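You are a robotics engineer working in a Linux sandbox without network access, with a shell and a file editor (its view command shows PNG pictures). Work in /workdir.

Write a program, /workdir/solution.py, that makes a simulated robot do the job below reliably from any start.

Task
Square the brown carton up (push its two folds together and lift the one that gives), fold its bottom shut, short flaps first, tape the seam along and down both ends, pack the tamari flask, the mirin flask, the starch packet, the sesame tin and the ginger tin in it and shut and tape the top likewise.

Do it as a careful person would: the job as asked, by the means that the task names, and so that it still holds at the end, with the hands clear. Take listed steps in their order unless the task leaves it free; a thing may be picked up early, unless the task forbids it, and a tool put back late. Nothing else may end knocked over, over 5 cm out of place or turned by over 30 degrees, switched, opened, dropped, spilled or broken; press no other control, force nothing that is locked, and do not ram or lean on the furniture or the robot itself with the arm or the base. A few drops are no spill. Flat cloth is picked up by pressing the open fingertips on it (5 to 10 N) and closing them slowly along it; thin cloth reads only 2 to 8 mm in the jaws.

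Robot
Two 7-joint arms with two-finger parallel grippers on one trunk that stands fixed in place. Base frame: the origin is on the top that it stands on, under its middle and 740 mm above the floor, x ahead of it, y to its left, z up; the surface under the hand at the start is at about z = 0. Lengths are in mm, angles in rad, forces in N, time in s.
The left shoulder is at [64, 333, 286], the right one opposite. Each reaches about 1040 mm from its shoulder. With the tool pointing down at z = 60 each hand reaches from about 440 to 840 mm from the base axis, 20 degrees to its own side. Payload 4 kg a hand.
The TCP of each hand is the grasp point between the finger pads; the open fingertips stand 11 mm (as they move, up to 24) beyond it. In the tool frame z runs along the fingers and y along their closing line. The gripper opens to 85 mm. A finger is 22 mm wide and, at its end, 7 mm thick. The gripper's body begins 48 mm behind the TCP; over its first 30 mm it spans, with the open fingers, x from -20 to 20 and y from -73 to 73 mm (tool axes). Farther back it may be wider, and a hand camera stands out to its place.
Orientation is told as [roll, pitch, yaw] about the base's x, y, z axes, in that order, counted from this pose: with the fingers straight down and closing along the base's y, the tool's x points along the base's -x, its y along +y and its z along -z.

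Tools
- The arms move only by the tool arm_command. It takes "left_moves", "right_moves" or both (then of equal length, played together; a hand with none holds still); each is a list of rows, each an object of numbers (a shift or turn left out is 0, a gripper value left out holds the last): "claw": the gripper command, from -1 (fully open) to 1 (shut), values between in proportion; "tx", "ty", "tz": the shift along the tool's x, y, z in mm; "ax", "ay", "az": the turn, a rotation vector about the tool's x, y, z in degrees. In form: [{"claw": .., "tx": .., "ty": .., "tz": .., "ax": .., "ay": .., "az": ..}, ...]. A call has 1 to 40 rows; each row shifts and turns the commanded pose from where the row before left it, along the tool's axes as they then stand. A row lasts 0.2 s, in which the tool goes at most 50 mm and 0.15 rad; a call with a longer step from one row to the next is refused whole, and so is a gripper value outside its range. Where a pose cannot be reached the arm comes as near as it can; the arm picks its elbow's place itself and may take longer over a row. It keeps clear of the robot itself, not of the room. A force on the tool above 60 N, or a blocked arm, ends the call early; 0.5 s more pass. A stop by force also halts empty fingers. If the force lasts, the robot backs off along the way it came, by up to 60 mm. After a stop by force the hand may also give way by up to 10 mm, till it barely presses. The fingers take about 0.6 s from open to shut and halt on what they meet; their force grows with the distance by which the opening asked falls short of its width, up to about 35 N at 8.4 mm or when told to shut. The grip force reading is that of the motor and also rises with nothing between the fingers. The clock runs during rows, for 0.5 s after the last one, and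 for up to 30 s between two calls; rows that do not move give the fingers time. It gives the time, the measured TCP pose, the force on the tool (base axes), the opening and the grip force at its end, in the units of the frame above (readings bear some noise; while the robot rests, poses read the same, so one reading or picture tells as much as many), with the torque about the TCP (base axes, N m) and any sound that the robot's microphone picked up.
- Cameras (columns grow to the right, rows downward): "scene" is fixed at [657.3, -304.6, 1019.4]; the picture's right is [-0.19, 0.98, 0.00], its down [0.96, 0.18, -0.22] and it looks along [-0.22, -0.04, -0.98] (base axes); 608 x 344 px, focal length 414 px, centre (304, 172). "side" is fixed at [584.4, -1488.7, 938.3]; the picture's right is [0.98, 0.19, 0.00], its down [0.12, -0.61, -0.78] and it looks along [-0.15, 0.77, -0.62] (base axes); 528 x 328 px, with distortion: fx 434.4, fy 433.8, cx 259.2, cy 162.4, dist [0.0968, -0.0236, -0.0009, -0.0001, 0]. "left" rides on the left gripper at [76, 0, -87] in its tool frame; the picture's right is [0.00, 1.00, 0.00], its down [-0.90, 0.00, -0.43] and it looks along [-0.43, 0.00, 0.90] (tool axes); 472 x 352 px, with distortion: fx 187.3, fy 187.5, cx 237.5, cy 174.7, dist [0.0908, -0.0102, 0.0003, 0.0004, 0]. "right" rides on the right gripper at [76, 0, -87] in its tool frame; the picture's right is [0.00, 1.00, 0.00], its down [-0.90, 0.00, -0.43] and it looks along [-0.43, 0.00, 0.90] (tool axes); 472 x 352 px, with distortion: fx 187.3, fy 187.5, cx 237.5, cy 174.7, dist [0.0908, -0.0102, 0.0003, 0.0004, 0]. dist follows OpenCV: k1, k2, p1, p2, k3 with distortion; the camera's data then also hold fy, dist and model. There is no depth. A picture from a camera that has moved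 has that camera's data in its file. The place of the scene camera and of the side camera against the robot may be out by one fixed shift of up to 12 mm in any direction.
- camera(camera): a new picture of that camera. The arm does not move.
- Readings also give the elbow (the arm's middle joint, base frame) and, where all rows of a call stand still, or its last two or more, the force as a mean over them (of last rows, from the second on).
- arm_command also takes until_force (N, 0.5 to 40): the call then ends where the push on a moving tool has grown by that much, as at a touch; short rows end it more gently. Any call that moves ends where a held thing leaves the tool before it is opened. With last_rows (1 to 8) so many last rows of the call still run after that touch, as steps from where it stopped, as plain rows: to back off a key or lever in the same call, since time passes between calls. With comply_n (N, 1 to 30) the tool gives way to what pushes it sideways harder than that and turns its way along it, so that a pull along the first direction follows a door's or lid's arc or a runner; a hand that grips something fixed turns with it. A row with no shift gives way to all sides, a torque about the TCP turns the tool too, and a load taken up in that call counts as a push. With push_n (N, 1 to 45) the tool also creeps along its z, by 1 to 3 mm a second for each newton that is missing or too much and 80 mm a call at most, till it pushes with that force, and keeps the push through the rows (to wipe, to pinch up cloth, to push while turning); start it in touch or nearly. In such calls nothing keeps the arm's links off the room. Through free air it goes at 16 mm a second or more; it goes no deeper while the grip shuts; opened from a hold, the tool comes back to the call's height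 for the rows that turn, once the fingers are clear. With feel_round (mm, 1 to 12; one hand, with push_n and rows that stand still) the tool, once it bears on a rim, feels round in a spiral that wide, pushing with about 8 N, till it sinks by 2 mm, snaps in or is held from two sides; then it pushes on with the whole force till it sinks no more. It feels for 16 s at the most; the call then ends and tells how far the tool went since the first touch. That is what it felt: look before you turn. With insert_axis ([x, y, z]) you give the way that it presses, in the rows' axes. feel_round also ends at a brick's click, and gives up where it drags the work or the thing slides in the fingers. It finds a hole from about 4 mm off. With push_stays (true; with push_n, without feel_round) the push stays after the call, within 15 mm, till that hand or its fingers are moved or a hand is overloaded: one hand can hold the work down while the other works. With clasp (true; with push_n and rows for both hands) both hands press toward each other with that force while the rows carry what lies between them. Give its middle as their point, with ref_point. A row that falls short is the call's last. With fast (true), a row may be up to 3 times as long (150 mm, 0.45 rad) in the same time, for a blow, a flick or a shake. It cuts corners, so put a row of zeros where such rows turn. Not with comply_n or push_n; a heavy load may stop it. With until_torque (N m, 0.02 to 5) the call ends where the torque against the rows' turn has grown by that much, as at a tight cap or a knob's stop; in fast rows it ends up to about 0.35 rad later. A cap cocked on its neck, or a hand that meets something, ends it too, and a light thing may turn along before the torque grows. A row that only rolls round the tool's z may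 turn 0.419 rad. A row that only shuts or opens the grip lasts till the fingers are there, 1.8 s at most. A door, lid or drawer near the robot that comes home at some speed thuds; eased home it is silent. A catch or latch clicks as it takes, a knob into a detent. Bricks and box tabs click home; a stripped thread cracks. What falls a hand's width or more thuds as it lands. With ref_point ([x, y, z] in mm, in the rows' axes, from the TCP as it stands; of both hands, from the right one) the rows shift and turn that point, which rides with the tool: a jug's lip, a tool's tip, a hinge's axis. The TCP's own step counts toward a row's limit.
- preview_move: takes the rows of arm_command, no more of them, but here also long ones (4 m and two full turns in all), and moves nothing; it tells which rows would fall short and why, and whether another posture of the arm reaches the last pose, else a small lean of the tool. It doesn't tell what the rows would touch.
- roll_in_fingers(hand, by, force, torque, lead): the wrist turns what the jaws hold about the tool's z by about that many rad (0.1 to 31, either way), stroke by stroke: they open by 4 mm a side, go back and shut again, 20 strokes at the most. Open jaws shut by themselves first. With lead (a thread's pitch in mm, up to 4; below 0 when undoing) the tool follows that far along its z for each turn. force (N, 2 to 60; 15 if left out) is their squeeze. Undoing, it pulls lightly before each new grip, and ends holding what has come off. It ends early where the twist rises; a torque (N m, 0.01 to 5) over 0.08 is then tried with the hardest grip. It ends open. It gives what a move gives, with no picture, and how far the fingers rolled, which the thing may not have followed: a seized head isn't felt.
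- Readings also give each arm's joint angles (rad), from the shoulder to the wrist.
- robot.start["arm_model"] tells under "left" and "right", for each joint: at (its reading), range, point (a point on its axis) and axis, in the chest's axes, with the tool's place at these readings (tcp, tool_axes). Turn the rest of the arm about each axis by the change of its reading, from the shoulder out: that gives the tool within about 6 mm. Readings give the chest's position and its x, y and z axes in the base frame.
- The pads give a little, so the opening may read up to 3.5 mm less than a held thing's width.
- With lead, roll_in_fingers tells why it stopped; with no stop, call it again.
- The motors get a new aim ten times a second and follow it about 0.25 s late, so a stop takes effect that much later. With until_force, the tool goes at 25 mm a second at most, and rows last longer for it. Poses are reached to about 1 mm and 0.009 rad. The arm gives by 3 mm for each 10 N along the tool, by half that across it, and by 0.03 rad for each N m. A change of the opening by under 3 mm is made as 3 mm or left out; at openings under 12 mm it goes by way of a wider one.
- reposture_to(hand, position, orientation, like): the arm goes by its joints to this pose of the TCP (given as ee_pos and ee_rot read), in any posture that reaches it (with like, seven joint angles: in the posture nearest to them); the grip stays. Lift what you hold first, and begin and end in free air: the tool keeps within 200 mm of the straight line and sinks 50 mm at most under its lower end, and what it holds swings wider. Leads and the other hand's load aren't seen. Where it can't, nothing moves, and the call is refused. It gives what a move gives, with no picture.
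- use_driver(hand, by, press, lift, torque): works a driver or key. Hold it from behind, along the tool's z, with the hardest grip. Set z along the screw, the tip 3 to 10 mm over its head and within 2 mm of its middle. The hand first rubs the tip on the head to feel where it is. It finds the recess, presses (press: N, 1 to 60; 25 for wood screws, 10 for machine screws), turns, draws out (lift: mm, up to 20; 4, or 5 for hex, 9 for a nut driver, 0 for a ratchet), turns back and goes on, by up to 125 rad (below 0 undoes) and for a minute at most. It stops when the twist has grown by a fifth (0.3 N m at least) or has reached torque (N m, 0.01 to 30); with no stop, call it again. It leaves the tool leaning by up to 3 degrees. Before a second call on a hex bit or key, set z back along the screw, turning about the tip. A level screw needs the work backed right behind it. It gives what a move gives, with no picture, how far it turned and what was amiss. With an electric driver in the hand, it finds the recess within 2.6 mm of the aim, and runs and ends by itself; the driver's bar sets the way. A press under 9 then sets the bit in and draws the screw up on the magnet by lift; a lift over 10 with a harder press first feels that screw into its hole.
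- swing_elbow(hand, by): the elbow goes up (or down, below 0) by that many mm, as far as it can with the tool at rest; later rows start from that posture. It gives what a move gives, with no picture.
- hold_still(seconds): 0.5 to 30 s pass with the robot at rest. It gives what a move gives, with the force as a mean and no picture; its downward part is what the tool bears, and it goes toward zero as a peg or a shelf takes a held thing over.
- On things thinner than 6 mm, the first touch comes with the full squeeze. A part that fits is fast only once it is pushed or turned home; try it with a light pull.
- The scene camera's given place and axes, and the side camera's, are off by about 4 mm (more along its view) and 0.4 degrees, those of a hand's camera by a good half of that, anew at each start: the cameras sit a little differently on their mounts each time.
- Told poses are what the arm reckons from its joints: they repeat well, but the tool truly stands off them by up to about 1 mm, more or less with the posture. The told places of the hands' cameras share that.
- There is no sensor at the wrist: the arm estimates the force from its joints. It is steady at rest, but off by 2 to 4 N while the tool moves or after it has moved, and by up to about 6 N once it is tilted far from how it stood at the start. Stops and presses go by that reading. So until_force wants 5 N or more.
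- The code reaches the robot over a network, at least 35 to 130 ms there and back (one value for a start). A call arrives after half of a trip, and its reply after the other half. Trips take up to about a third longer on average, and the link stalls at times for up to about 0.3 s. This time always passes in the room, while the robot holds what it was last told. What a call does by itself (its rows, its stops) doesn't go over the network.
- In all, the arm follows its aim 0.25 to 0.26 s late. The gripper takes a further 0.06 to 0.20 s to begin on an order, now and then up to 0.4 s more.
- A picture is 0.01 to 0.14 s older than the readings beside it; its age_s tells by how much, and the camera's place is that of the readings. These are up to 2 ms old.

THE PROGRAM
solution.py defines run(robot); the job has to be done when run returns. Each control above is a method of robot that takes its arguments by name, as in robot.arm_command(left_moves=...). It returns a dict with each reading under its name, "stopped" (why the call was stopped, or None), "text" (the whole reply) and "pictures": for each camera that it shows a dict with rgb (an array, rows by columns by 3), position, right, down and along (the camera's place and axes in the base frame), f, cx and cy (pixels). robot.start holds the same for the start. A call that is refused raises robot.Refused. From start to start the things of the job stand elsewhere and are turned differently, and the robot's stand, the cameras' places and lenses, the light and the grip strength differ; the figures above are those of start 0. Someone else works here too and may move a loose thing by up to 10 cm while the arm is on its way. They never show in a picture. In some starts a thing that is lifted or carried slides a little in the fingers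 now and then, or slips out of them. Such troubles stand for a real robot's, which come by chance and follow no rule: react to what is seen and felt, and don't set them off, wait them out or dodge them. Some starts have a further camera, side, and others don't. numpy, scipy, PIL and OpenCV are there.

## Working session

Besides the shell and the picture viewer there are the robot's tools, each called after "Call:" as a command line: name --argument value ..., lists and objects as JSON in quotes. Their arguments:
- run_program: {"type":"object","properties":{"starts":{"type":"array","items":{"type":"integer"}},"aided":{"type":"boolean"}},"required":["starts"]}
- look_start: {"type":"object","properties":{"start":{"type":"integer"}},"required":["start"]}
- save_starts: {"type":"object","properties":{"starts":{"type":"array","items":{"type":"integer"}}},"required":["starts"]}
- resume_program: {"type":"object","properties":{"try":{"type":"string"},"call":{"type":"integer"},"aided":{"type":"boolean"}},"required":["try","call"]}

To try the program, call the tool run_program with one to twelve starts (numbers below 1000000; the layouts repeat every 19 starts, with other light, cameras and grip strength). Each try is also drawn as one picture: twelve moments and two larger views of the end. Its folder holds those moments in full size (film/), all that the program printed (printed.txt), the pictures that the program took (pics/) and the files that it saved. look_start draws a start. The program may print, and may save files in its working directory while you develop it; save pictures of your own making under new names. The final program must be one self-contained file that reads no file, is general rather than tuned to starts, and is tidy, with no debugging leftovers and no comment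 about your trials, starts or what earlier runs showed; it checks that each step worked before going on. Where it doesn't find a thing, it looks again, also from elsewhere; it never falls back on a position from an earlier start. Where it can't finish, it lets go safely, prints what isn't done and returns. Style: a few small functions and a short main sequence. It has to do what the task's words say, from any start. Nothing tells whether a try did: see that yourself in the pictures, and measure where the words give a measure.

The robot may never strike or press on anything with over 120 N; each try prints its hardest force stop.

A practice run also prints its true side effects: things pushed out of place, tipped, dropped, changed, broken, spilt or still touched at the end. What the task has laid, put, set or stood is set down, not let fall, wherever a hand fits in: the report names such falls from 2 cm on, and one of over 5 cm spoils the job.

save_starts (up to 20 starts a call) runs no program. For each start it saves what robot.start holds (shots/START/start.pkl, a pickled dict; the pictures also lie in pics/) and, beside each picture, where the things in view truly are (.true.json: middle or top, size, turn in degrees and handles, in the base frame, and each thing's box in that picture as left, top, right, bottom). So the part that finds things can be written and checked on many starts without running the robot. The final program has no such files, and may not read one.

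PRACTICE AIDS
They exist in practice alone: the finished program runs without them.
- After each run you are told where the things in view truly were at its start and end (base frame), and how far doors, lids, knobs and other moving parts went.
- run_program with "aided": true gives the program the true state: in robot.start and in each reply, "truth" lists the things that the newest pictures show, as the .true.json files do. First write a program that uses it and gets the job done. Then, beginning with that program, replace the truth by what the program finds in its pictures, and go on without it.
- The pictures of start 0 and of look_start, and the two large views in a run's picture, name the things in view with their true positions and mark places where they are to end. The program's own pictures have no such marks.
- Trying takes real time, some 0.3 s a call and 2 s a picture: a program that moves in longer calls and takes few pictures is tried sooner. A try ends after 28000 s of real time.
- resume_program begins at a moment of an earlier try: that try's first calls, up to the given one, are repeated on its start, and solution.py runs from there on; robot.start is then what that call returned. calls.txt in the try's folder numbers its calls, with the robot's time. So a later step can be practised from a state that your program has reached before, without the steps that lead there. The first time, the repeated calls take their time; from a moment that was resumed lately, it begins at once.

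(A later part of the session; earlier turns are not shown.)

```bash
cd /workdir && cat src/c_steps.py
```

```text
# ---------------------------------------------------------------- finding things, and trying again

OPENING, WORK, LANDING = spot(230, 225, 105), spot(250, 145, 120), spot(265, 160, 85)
CARTON_AREA, GUN_AREA, GOODS_AREA = shift(800, -50, 0), shift(1030, 0, 0), shift(560, -20, 0)
LOOKOUT = {L: watch([130, 340, 430], [235, 150, 90], -Z, 10),
           R: watch([430, 60, 430], [235, 150, 90], -Z, 10)}
REST = shift(-30, 270, 400) @ lean(0, 0, 90)


def toward_shoulder(tool):
    """The pose, drawn in toward the right shoulder as far as the arm's reach asks."""
    wrist = limbs(R, tool)[1]
    return shift(-unit(wrist) * max(0, np.linalg.norm(wrist) - 715)) @ tool


def survey(bot, *names):
    """Look the table over from above until the places of these things are known."""
    usual = {'carton': CARTON_AREA, 'tape gun': GUN_AREA}.get(names[0], GOODS_AREA)
    first, second = ((-110, -80), (50, 10)), ((-120, 60), (20, -130))
    rounds = [(usual, first, 250), (usual, second, 340)]
    rounds += [(area, first, 340) for area in (GOODS_AREA, CARTON_AREA) if area is not usual]
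    bot.grip(R, 85)
    for area, stations, reach in rounds:
        views = []
        for x, y in stations:
            tool = watch([x, y, 470], [x / 2, y / 2 + 10, 0], Y, 12)
            bot.travel(R, toward_shoulder(area @ tool))
            views.append(bot.look(R))
        for name in names:
            frame = None if name in bot.places else locate(views, name, area, reach)
            if frame is not None:
                bot.places[name] = frame
        missing = [name for name in names if name not in bot.places]
        if not missing:
            return
    raise Trouble('cannot find the ' + ', the '.join(missing))


def close_in(bot, name, hover):
    """Bring the right hand to hover(frame) until its camera finds the thing where it is expected."""
    for _ in range(4):
        if name not in bot.places:
            survey(bot, name)
        expected = bot.places.pop(name)
        bot.travel(R, hover(expected))
        seen = locate([bot.look(R)], name, expected, 110, 40)
        if seen is not None:
            bot.places[name] = seen
            if gap(seen, expected)[0] < 15:
                if not near(hover(seen), hover(expected), 40, 15):
                    bot.travel(R, hover(seen))
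                return seen
    raise Trouble(f'cannot make out the {name} from close by')


def find_box(bot, hands=(R, L), **expected):
    """Look at the standing carton, expecting these changes, with the hands that are free."""
    for rise in (0, 70):
        for hand in hands:
            bot.grip(hand, 85)
            bot.travel(hand, raised(LOOKOUT[hand], rise))
        box = locate_box([bot.look(hand) for hand in hands], bot.box._replace(**expected))
        if box:
            bot.box = box
            return box
    raise Trouble('cannot find the standing carton')


def back_off(bot, hands=HANDS):
    """Set down what is still carried, let go, and draw the hands up out of the way."""
    if bot.carrying == 'tape gun' and bot.width(R) > 15:
        stow_gun(bot)
    if bot.carrying and bot.width(R) > 2:
        bot.feel(R, raised(bot.goal[R], 20 - bot.goal[R][2, 3]))
    bot.carrying = None
    for hand in hands:
        tool = bot.goal[hand] = bot.tool(hand)
        if tool[2, 3] < 300:
            bot.grip(hand, min(85, bot.width(hand) + 12))
            clear = raised(backed(tool, 25), 90)
            homeward = 70 * unit(SHOULDER[hand] + 400 * Z - clear[:3, 3])
            with suppress(Trouble):
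                bot.go(hand, [backed(tool, 25), clear, shift(homeward) @ clear], step=25)


def retry(step, bot, *arguments, hands=HANDS):
    """Run a step; after trouble back its hands off, look at the standing carton and repeat it."""
    for _ in range(3):
        try:
            return step(bot, *arguments)
        except Trouble as trouble:
            print(f'Trying again: {trouble}.')
            back_off(bot, hands)
            if hands == HANDS:
                find_box(bot)
    return step(bot, *arguments)


# ---------------------------------------------------------------- squaring up
# The flat carton's frame lies under its middle, y pointing from the bottom flaps to the top flaps.

UPSIDE_DOWN, UPRIGHT = 169, 100  # heights of the standing carton's upper folds


def pinch(hinge, along=0, slope=0):
    """The tool pose that pinches a flap; the hinge's y axis runs out along the flap."""
    return hinge @ shift(along, 55, 0) @ turn(Z, slope) @ aim(0, -Y, x=X)


def lying_flap(flat, angle):
    """Hinge of the flat carton's upper long bottom flap."""
    return flat @ shift(70, -48, 11) @ turn(X, 180 - angle)


def standing_flap(frame, side, corner, angle):
    """Hinge of a long bottom flap when the carton stands on its top flaps, opened to a corner angle."""
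    middle = side * (70 * np.array([cos(corner), sin(corner), 0]) + 2 * Y) + UPSIDE_DOWN * Z
    return frame @ shift(middle) @ turn(Z, 90 - 90 * side) @ turn(X, 90 - angle)


def close_on_flap(bot, hand):
    bot.grip(hand, 0)
    check(2 < bot.width(hand) < 6, 'the flap is not between the fingers')


def raise_flap(bot):
    """Hold the flat carton down with one finger and bend a bottom flap up with the other."""
    def straddle(flat, roll, width, press, y=-25):
        """The hand rolled about its holding fingertip, which stands at y on the carton."""
        def tool(x, roll):
            hand = aim([0, -width / 2, tip(width)], -Z, x=X)
            return flat @ shift(x, y, 13 - press) @ turn(X, -roll) @ hand

        reached = (x for x in (60, 35, 10) if reaches(R, raised(tool(x, -5), 60), tool(x, 55)))
        return tool(next(reached, -10), roll)

    def hover(flat):
        return toward_shoulder(raised(straddle(flat, -5, 85, 0, -45), 150))

    bot.grip(R, 85)
    flat = close_in(bot, 'carton', hover)
    bot.go(R, straddle(flat, -5, 85, -15, -45))
    bot.go(R, [straddle(flat, -5, 85, -3, y) for y in (-45, -25)], step=5)
    bot.go(R, straddle(flat, -5, 85, 5), step=5)
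    bot.grip(R, 77)
    bot.go(R, [straddle(flat, roll, 80, 8) for roll in (0, 5, 10)])
    bot.grip(R, 62)
    bot.go(R, [straddle(flat, roll, 65, 8, -32) for roll in range(14, 57, 6)])
    check(bot.state['right_grip_force'] > 3, 'the flap slid off the finger')
    bot.go(R, straddle(flat, 55, 85, -3), 85, wait=3)
    bot.places['carton'] = flat @ shift(0, 22, 0)
    bot.go(R, [backed(bot.goal[R], 30), hover(bot.places['carton'])])
    return close_in(bot, 'carton', hover)


def take_carton(bot, flat):
    """Pinch the raised flap; gives the hand's pose against the flap's hinge."""
    def approach(angle, along, slope):
        grasp = pinch(lying_flap(flat, angle), along, slope)
        return backed(grasp, 45), grasp

    choices = [(angle, along, slope) for angle in (30, 40, 50, 62)
               for slope in (0, 15, 28) for along in (0, -40, -75)]
    choice = next((choice for choice in choices if reaches(R, *approach(*choice))), None)
    check(choice, 'the carton lies out of reach')
    before, grasp = approach(*choice)
    bot.grip(R, min(85, 144 * sin(choice[0] - 26) + 18))
    bot.travel(R, toward_shoulder(raised(before, 70)))
    bot.go(R, before)
    bot.go(R, grasp, step=15)
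    close_on_flap(bot, R)
    bot.carrying = 'carton'
    del bot.places['carton']
    return pinch(np.eye(4), *choice[1:])


def stand_carton(bot, grasp):
    """Carry the flat carton over the goods and stand it on its top flaps in front of both arms."""
    hinge = standing_flap(OPENING, -1, 2, 28)
    lying = bot.goal[R] @ inv(grasp)
    hanging = aim([*lying[:2, 3], 255], np.cross(lying[:3, 0], Z), y=Z)
    lift = [pose(blend(lying, hanging, rise)[:3, 3], blend(lying, hanging, share)[:3, :3])
            for rise, share in ((.15, .05), (.6, .4), (1, 1))]
    bot.go(R, [toward_shoulder(frame @ grasp) for frame in lift])
    for x, y, yaw in ((680, -120, -10), (490, 20, -35), (330, 150, -65)):
        bot.travel(R, spot(x, y, yaw, 255) @ turn(X, 90) @ grasp)
    bot.travel(R, raised(hinge @ grasp, 60))
    bot.go(R, hinge @ grasp, step=15)
    check(bot.width(R) > 2, 'the carton slipped out of the fingers')
    bot.grip(R, 13)
    bot.go(R, pinch(hinge), step=10, swing=4)
    close_on_flap(bot, R)


def unfold(bot):
    """Bring the two folds together until the corners are overbent, so that they stay square."""
    def hands(stations):
        return ([pinch(standing_flap(frame, 1, corner, 3), -70) for frame, corner in stations],
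                [pinch(standing_flap(frame, -1, corner, 28)) for frame, corner in stations])

    grasp = pinch(standing_flap(OPENING, 1, 2, 0), -70)
    bot.grip(L, 20)
    bot.travel(L, raised(grasp, 60))
    bot.go(L, grasp, step=15)
    close_on_flap(bot, L)
    bot.move(*hands([(OPENING, corner) for corner in np.linspace(2, 135, 20)]), step=10, wait=10)
    bot.move(*hands([(OPENING, corner) for corner in np.linspace(135, 90, 8)]), step=10)
    bot.move(*hands([(raised(blend(OPENING, WORK, share), 4 * sin(180 * share)), 90)
                     for share in np.linspace(0, 1, 6)]), step=10)
    bot.carrying = None
    bot.grip_both(20, 20)
    bot.move(backed(bot.goal[L], 70), backed(bot.goal[R], 70), step=20)


def square_up(bot):
    bot.go(L, pose([240, 220, 380], bot.goal[L][:3, :3]))
    bot.travel(L, REST)
    retry(lambda bot: stand_carton(bot, take_carton(bot, raise_flap(bot))), bot, hands=[R])
    unfold(bot)
    bot.box = Box(WORK, UPSIDE_DOWN, (0, 0, 0, -26))
    find_box(bot)


# ---------------------------------------------------------------- folding the flaps

HOLDING = slant(302, 26, 180)  # the left hand's attitude on the shut flaps


def shove(bot, goal):
    """Slide the open carton over the table by its short flaps."""
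    def hands(frame, z):
        return [touch(frame, lean(0, 0, 180 + 90 * side), [102 * side, 0, box.top + z]) for side in (1, -1)]

    box = bot.box
    if near(box.frame, goal, 15, 6):
        return
    bot.grip_both(40, 40)
    for hand, tool in zip((R, L), hands(box.frame, 100)[::-1]):
        bot.travel(hand, tool)
    bot.move(*hands(box.frame, 30), step=20)
    bot.grip_both(0, 0)
    path = [hands(blend(box.frame, goal, share), 32) for share in np.linspace(0, 1, 8)]
    bot.move(*zip(*path), step=12, wait=2)
    bot.move(*hands(goal, 30), {L: 25, R: 25}, wait=2)
    bot.move(*hands(goal, 100))
    check(near(find_box(bot, frame=goal).frame, goal, 15, 6), 'the carton did not slide into place')


def fold_short_flaps(bot):
    """Overbend both short flaps at once, so that they stay nearly shut and the carton in place."""
    def stroke(side, toward_x, toward_y):
        return [touch(box.frame, lean(toward_x * share, toward_y * share, 90 - 90 * side),
                      [side * (102 - inward), 0, box.top + z], 0 * Z)
                for inward, z, share in ((-28, 91, 0), (-28, 48, 0), (10, 46, .3), (35, 28, .7),
                                         (50, 1, 1), (52, -37, 1), (50, 1, 1), (50, 101, 1))]

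    box = bot.box
    left, right = stroke(1, 25, 0), stroke(-1, -7, -4)
    bot.grip_both(0, 0)
    bot.travel(R, right[0])
    bot.travel(L, left[0], swivel=15)
    bot.move(left[1:5], right[1:5], step=12, wait=2)
    bot.move(left[5], right[5], step=8, wait=10)
    bot.move(left[6:], right[6:], step=20)
    check(min(find_box(bot, flaps=(70, 70, *box.flaps[2:])).flaps[:2]) > 45, 'a short flap did not fold')


def on_flap(box, side, attitude, x, angle, radius, off=0):
    """Fingertips against the outside of a long flap, at a radius from its fold."""
    normal = np.array([0, side * cos(angle), sin(angle)])
    point = np.array([x, side * (72 - radius * sin(angle)), box.top - 2 + radius * cos(angle)])
    return touch(box.frame, attitude, point + (2 + off) * normal, normal)


def on_seam(box, x, y, z, width=85):
    return touch(box.frame, HOLDING, [x, y, box.top + z], width=width)


def fold_long_flaps(bot):
    """Fold the long flaps over the short ones, and leave the left hand holding both down."""
    def on_short_flaps(z):
        return touch(box.frame, slant(90, 15), [0, -36, box.top + z], width=85)

    box = bot.box
    left, right = partial(on_flap, box, 1, HOLDING, -20), partial(on_flap, box, -1, slant(38, 33), 35)
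    first, second = box.flaps[2:]
    bot.grip_both(0, 85)
    bot.travel(L, left(first, 105, 4))
    bot.go(L, left(first, 64, 12), step=20)
    if first < 30:
        bot.travel(R, on_short_flaps(100))
        bot.go(R, [on_short_flaps(23), on_short_flaps(-30)], step=20)
    sweep = [left(angle, 63 - angle / 4) for angle in np.linspace(first, 90, 16)]
    bot.go(L, [*sweep, left(90, 40, -4)], step=6, wait=2)
    if first < 30:
        bot.go(R, [on_short_flaps(18), on_short_flaps(100)], 85, step=20)
    bot.go(R, right(second, 105, 14), 0)
    sweep = [right(angle, 52 - angle / 20) for angle in np.linspace(second, 90, 12)]
    bot.go(R, [right(second, 55, 12), *sweep, right(90, 47, -4)], step=12, wait=2)
    for z in (1, -5):
        bot.go(L, on_seam(box, -55, 0, z, 65), 65, step=8, wait=2)
    bot.go(R, right(90, 27, 110))


def press_long_flaps(bot):
    """Hold down long flaps that are already more than half shut."""
    bot.travel(L, on_seam(bot.box, -55, 0, 80))
    bot.go(L, on_seam(bot.box, -55, 0, -5), step=8, wait=2)


# ---------------------------------------------------------------- taping
# The gun's frame lies under its middle, x from the handle to the roller, z along the roll's axle.

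ROLLER = np.array([142, -50.5, 29])
GUN_GRASP = shift(-55, -17, 25.5) @ turn(Y, -39) @ DOWN
GUN_AT_HAND = spot(950, -25, 90)
GUN_AIRBORNE = spot(800, -20, 90, 171) @ GUN_GRASP
TAIL = 46  # how far the tape runs down each end


def at_hand(gun):
    return reaches(R, gun @ GUN_GRASP, backed(gun @ GUN_GRASP, 60))


def slide_gun(bot, goal):
    """Press two fingertips on the roll and slide the gun over the table."""
    def on_roll(frame, z):
        attitude = slant(-90, np.clip((frame[0, 3] - 930) / 5, 15, 52))
        return touch(frame, attitude, [38, -12, 54 + z], width=70)

    def hover(frame):
        return toward_shoulder(on_roll(frame, 130))

    bot.grip(R, 85)
    gun = close_in(bot, 'tape gun', hover)
    bot.homes.setdefault('tape gun', gun)
    if near(gun, goal, 15, 10):
        return
    bot.go(R, on_roll(gun, 15), 70)
    bot.go(R, on_roll(gun, -10), step=6, wait=2)
    bot.go(R, [on_roll(blend(gun, goal, share), -10) for share in np.linspace(0, 1, 16)], step=15, wait=2)
    bot.go(R, hover(goal), 85)
    bot.places['tape gun'] = goal
    check(near(close_in(bot, 'tape gun', hover), goal, 20, 15), 'the tape gun did not slide into place')


def fetch_gun(bot):
    """Take the gun by its handle, after sliding it nearer if it lies too far out for that."""
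    def hover(frame):
        return toward_shoulder(raised(backed(frame @ GUN_GRASP, 60), 70))

    if 'tape gun' not in bot.places:
        survey(bot, 'tape gun')
    if not at_hand(bot.places['tape gun']):
        slide_gun(bot, GUN_AT_HAND)
    bot.grip(R, 85)
    gun = close_in(bot, 'tape gun', hover)
    check(at_hand(gun), 'the tape gun lies out of reach')
    bot.go(R, backed(gun @ GUN_GRASP, 60), 55)
    bot.feel(R, gun @ GUN_GRASP)
    bot.grip(R, 0)
    check(18 < bot.width(R) < 27, 'the handle of the tape gun is not between the fingers')
    bot.carrying = 'tape gun'
    bot.homes.setdefault('tape gun', bot.places.pop('tape gun'))
    bot.go(R, raised(bot.goal[R], 20), step=10)
    bot.go(R, GUN_AIRBORNE)
    gun_grasp(bot)


def gun_grasp(bot):
    """The tool's pose in the frame of the gun that it holds."""
    gun = locate_held_gun(bot.look(R), bot.tool(R) @ inv(GUN_GRASP))
    check(gun is not None and bot.width(R) > 18, 'the tape gun slipped in the fingers')
    return inv(gun) @ bot.tool(R)


def stow_gun(bot):
    """Lay the gun down where it came from, or as near to that as the hand reaches."""
    place = bot.homes['tape gun'] if at_hand(bot.homes['tape gun']) else GUN_AT_HAND
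    bot.goal[R] = bot.tool(R)
    if bot.goal[R][0, 3] < 520:
        bot.go(R, pose([520, 40, 300], blend(bot.goal[R], GUN_AIRBORNE, .4)[:3, :3]))
    bot.go(R, GUN_AIRBORNE)
    grasp = place @ gun_grasp(bot)
    bot.go(R, raised(grasp, 25))
    bot.feel(R, raised(grasp, -3), step=3)
    bot.carrying, bot.places['tape gun'] = None, place
    bot.grip(R, 55)
    bot.go(R, [backed(grasp, 60), toward_shoulder(raised(backed(grasp, 60), 120))])


def run_tape(bot):
    """Roll the tape up the far end, along the seam and down the near end, and cut it off."""
    def gun(x, z, slope):
        """The gun with its roller at x and z from the middle of the top, its handle raised by slope."""
        return box.frame @ shift(x, 0, box.top + z) @ turn(Y, slope) @ aim(0, -Y, x=X) @ shift(-ROLLER)

    def roll(*stations, step=5, **options):
        path = []
        for a, b in zip(stations, stations[1:]):
            count = int(max(np.hypot(b[0] - a[0], b[1] - a[1]) / step, abs(b[2] - a[2]) / 2)) + 1
            path += [gun(*station) @ grasp for station in np.linspace(a, b, count + 1)[1:]]
        bot.go(R, path, **options)

    box, hold = bot.box, partial(on_seam, bot.box)
    ready = gun(125, 60, 80) @ GUN_GRASP
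    bot.go(R, [pose([420, 120, 380], blend(bot.goal[R], ready, .7)[:3, :3]), ready])
    grasp = gun_grasp(bot)
    roll((125, 60, 80), (127, 30, 82), (127, -TAIL, 82), step=20)
    roll((127, -TAIL, 82), (101, -TAIL, 82), step=3, wait=2)
    roll((101, -TAIL, 82), (101, -5, 82), (98, 3, 82), (60, 2, 80))
    bot.go(L, [hold(-55, 0, 30), hold(40, 105, 70)], 85)
    grasp = gun_grasp(bot)
    roll((60, 2, 80), (-15, -1, 55))
    grasp = gun_grasp(bot)
    roll((-15, -1, 55), (-90, -4, 30.5))
    bot.go(L, [hold(45, 0, 30), hold(45, 0, -6)], step=15)
    roll((-90, -4, 30.5), (-105, -3, 30), (-112, -3, 30), (-117, -8, 30), (-117, -16, 30), step=3)
    press = dict(push_n=7, insert_axis=(box.frame[:3, 0] @ bot.goal[R][:3, :3]).tolist())
    bot.go(R, bot.goal[R], wait=4, **press)
    bot.go(R, raised(bot.goal[R], 16 - TAIL), step=4, **press)
    x, _, z = at(inv(box.frame) @ bot.goal[R] @ inv(grasp), ROLLER) - box.top * Z
    roll((x, z, 30), (x, z, 54))
    roll((x, z, 54), (x - 40, z, 54), (-170, 60, 50), step=20)
    bot.go(L, hold(45, 40, 150), 85)


def seal(bot):
    """Fold the upper flaps, short ones first, and tape the seam."""
    if max(bot.box.flaps) < 15:
        shove(bot, WORK)
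    if min(bot.box.flaps[:2]) < 45:
        fold_short_flaps(bot)
    (fold_long_flaps if min(bot.box.flaps[2:]) < 45 else press_long_flaps)(bot)
    check(min(find_box(bot, [R], flaps=(90,) * 4).flaps[2:]) > 75, 'a long flap is not shut')
    retry(fetch_gun, bot, hands=[R])
    run_tape(bot)
    stow_gun(bot)
    box = find_box(bot, bare=48)
    bot.travel(R, box.frame @ watch([-205, -80, box.top + 130], [-100, 0, box.top - 30], -Z, 15))
    check(min(box.flaps[2:]) > 80 and is_taped([bot.look(hand) for hand in HANDS], box),
          'the tape does not hold the seam')


def return_gun(bot):
    retry(slide_gun, bot, bot.homes['tape gun'], hands=[R])


# ---------------------------------------------------------------- turning over and packing

Good = namedtuple('Good', 'size slot attitude sidestep')
GOODS = {'tamari flask': Good((108, 33, 33), (72, -8, 8), lean(-25, 0, 90), 0),
         'mirin flask': Good((108, 33, 33), (34, -8, 8), lean(0, 0, 90), 12),
         'starch packet': Good((75, 45, 36), (-63, -8, 8), lean(25, 0, 90), 0),
         'sesame tin': Good((45, 45, 38), (-13, 33, 4), lean(0, -20, 0), 0),
         'ginger tin': Good((43, 43, 40), (-13, -33, 4), lean(0, 20, 0), 0)}
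BACK_OF_TABLE = shift(800, 190, 0) @ turn(X, -27) @ shift(0, 50, 0), (720, 100, 300)


def turn_over(bot):
    """Clasp the carton between the left fingertips and the open right hand, and roll it over them."""
    def hands(middle, left_lean, right_lean, roll, off):
        edge = np.sign(90 - right_lean) * 10 * (1 - sin(right_lean))
        return (touch(middle, lean(-20, left_lean, 90), [0, 74 + off, -10 * sin(left_lean)], Y),
                touch(middle @ turn(Y, roll), lean(0, -right_lean, 90), [0, -74 - off, edge], -Y, 60))

    def follow(*stations, off=-4, **options):
        path = [stations[0]]
        for a, b in zip(stations, stations[1:]):
            change = np.subtract(b[1:], a[1:])
            count = int(max(gap(a[0], b[0])[0] / 25, *np.abs(change) / 5)) + 1
            path += [(blend(a[0], b[0], share), *a[1:] + share * change)
                     for share in np.linspace(0, 1, count + 1)[1:]]
        bot.move(*zip(*[hands(*station, off) for station in path]), **options)

    start, aloft, end = raised(bot.box.frame, 89), spot(295, 110, 68, 205), raised(LANDING, 80)
    bot.grip_both(0, 60)
    for hand, tool, height in zip(HANDS, hands(start, 20, 17, 0, 15), (110, 150)):
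        bot.travel(hand, raised(tool, height))
    follow((start, 20, 17, 0), off=15)
    follow((start, 20, 17, 0), step=4, wait=2)
    follow((start, 20, 17, 0), (raised(start, 60), 20, 17, 0),
           (blend(raised(start, 110), aloft, .7), 22, 30, 0), (aloft, 34, 65, 25))
    follow((aloft, 34, 65, 25), (aloft, 34, 90, 90), (aloft, 34, 115, 155))
    follow((aloft, 34, 115, 155), (blend(aloft, end, .3), 26, 140, 180), (raised(end, 15), 20, 155, 180))
    follow((end, 20, 155, 180), step=4, wait=1)
    follow((end, 20, 155, 180), off=20, step=10)
    follow((raised(end, 130), 20, 155, 180), off=20)
    bot.box = Box(LANDING, UPRIGHT, (0, 0, 0, 0))
    find_box(bot)


def bend_long_flaps(bot, path, outcome):
    """Lead the fingertips along mirrored paths of points and normals, to leave the flaps at an angle."""
    def stroke(side):
        attitude, mirror = lean(-12 * (side > 0), 11 * side, 90 + 90 * side), np.array([1, side, 1])
        return [touch(bot.box.frame, attitude, point * mirror, normal * mirror) for point, normal in path]

    left, right = stroke(1), stroke(-1)
    bot.grip_both(0, 0)
    bot.travel(R, right[0])
    bot.travel(L, left[0])
    bot.move(left[1:-2], right[1:-2], step=12, wait=5)
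    bot.move(left[-2:], right[-2:], step=20)
    box = find_box(bot, flaps=(*bot.box.flaps[:2], outcome, outcome))
    check(max(abs(flap - outcome) for flap in box.flaps[2:]) < 18, 'a long flap did not bend')


def splay(bot):
    """Bend the long flaps outward, out of the packing hand's way."""
    def inside(angle, radius=52, off=2):
        normal = np.array([0, -cos(angle), sin(angle)])
        return [0, 72 + radius * sin(angle), 98 + radius * cos(angle)] + off * normal, normal

    sweep = map(inside, [*range(0, 106, 7), 105, 105, 105, *range(91, 34, -14)])
    bend_long_flaps(bot, [inside(0, 110, 8), inside(0, 52, 8), *sweep, inside(35, 130)], -52)


def unsplay(bot):
    """Stand the long flaps up again."""
    def outside(angle, off=0, up=0):
        return np.array([0, 74 + 72 * sin(angle) + off, 80 + 72 * cos(angle) + up]), Y

    sweep = map(outside, np.linspace(62, 0, 10))
    path = [outside(62, 14, 90), outside(62, 14), *sweep, outside(0, 15), outside(0, 15, 60)]
    bend_long_flaps(bot, path, -16)


def choose_grasp(name, frame, blocks):
    """The most upright grasp across a good that the arm reaches and that keeps clear of the blocks."""
    def drawback(choice):
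        pitch, tool = choice
        room = clearance(R, tool, width + 20, blocks)
        return abs(pitch) / 8 + max(0, 10 - room) / 3 + abs(posture(R, tool)[6]) / 10

    length, width, height = GOODS[name].size
    choices = [(pitch, backed(frame @ spot(0, 0, yaw, height - 18) @ turn(Y, pitch) @ DOWN, tip(width)))
               for yaw in range(0, 360, 180 if length > width else 30) for pitch in range(-32, 33, 8)]
    choices = [(pitch, tool) for pitch, tool in choices
               if reaches(R, tool, backed(tool, 50), raised(tool, 110))]
    check(choices, f'the {name} lies out of reach')
    return min(choices, key=drawback)[1]


def pick(bot, name):
    blocks = [(bot.places[other], GOODS[other].size) for other in GOODS
              if other != name and other in bot.places]
    blocks += [(bot.box.frame, (218, 282, 150)), BACK_OF_TABLE]
    width = GOODS[name].size[1]
    bot.grip(R, 85)
    frame = close_in(bot, name, lambda frame: raised(choose_grasp(name, frame, blocks), 110))
    grasp = choose_grasp(name, frame, blocks)
    bot.go(R, backed(grasp, 50), width + 20)
    bot.feel(R, grasp)
    check(near(bot.goal[R], grasp, 6, 5), f'the fingers met something on the way to the {name}')
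    bot.grip(R, 0)
    check(abs(bot.width(R) - width) < 6, f'the {name} is not between the fingers')
    bot.carrying = name
    del bot.places[name]
    bot.go(R, raised(grasp, 210))


def put(bot, name):
    """Lower the good onto its slot, the hand leaning away from the nearest wall."""
    def tool(aside=0):
        slope = gap(pose(0), aim(0, -attitude[:3, 2], x=X))[1]
        middle = np.add(slot, [-aside, 0, height / 2 * cos(slope) + width / 2 * sin(slope)])
        return backed(bot.box.frame @ shift(middle) @ attitude, height / 2 - 18 + tip(width))

    (_, width, height), slot, attitude, sidestep = GOODS[name]
    bot.travel(R, backed(tool(sidestep), 215))
    seen = locate_box([bot.look(hand) for hand in HANDS], bot.box)
    bot.box = bot.box._replace(frame=(seen or bot.box).frame)
    bot.go(R, [backed(tool(sidestep), 200), backed(tool(sidestep), 50)], step=25)
    if sidestep:
        bot.feel(R, backed(tool(sidestep), 4))
    bot.feel(R, tool(), step=4)
    check(bot.width(R) > width - 6, f'the {name} slipped out of the fingers')
    bot.carrying = None
    bot.grip(R, width + 7)
    bot.go(R, backed(bot.goal[R], 30), step=8)
    bot.go(R, backed(bot.goal[R], 170))
    check(locate([bot.look(R)], name, bot.box.frame @ shift(slot), 30) is not None,
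          f'the {name} is not in the carton')


def pack_good(bot, name):
    bot.travel(L, REST)
    pick(bot, name)
    put(bot, name)


def pack(bot):
    survey(bot, *GOODS)
    nearest = min(bot.places[name][0, 3] for name in GOODS)
    retry(shove, bot, spot(np.clip(nearest - 210, 185, 265), 175, 85))
    retry(splay, bot)
    for name in GOODS:
        retry(pack_good, bot, name)
    find_box(bot)
    retry(unsplay, bot)


# ---------------------------------------------------------------- the job

STAGES = (('squaring the carton up', square_up),
          ('shutting and taping its bottom', partial(retry, seal)),
          ('turning it over', turn_over),
          ('packing it', pack),
          ('shutting and taping its top', partial(retry, seal)),
          ('putting the tape gun back', return_gun))


def run(robot):
    bot = Bot(robot)
    for index, (_, stage) in enumerate(STAGES):
        try:
            stage(bot)
        except Trouble as trouble:
            print(f'Stopped: {trouble}. Not done:', ', '.join(name for name, _ in STAGES[index:]) + '.')
            with suppress(Trouble):
                back_off(bot)
            return
    print('The carton is packed and taped shut.')
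```

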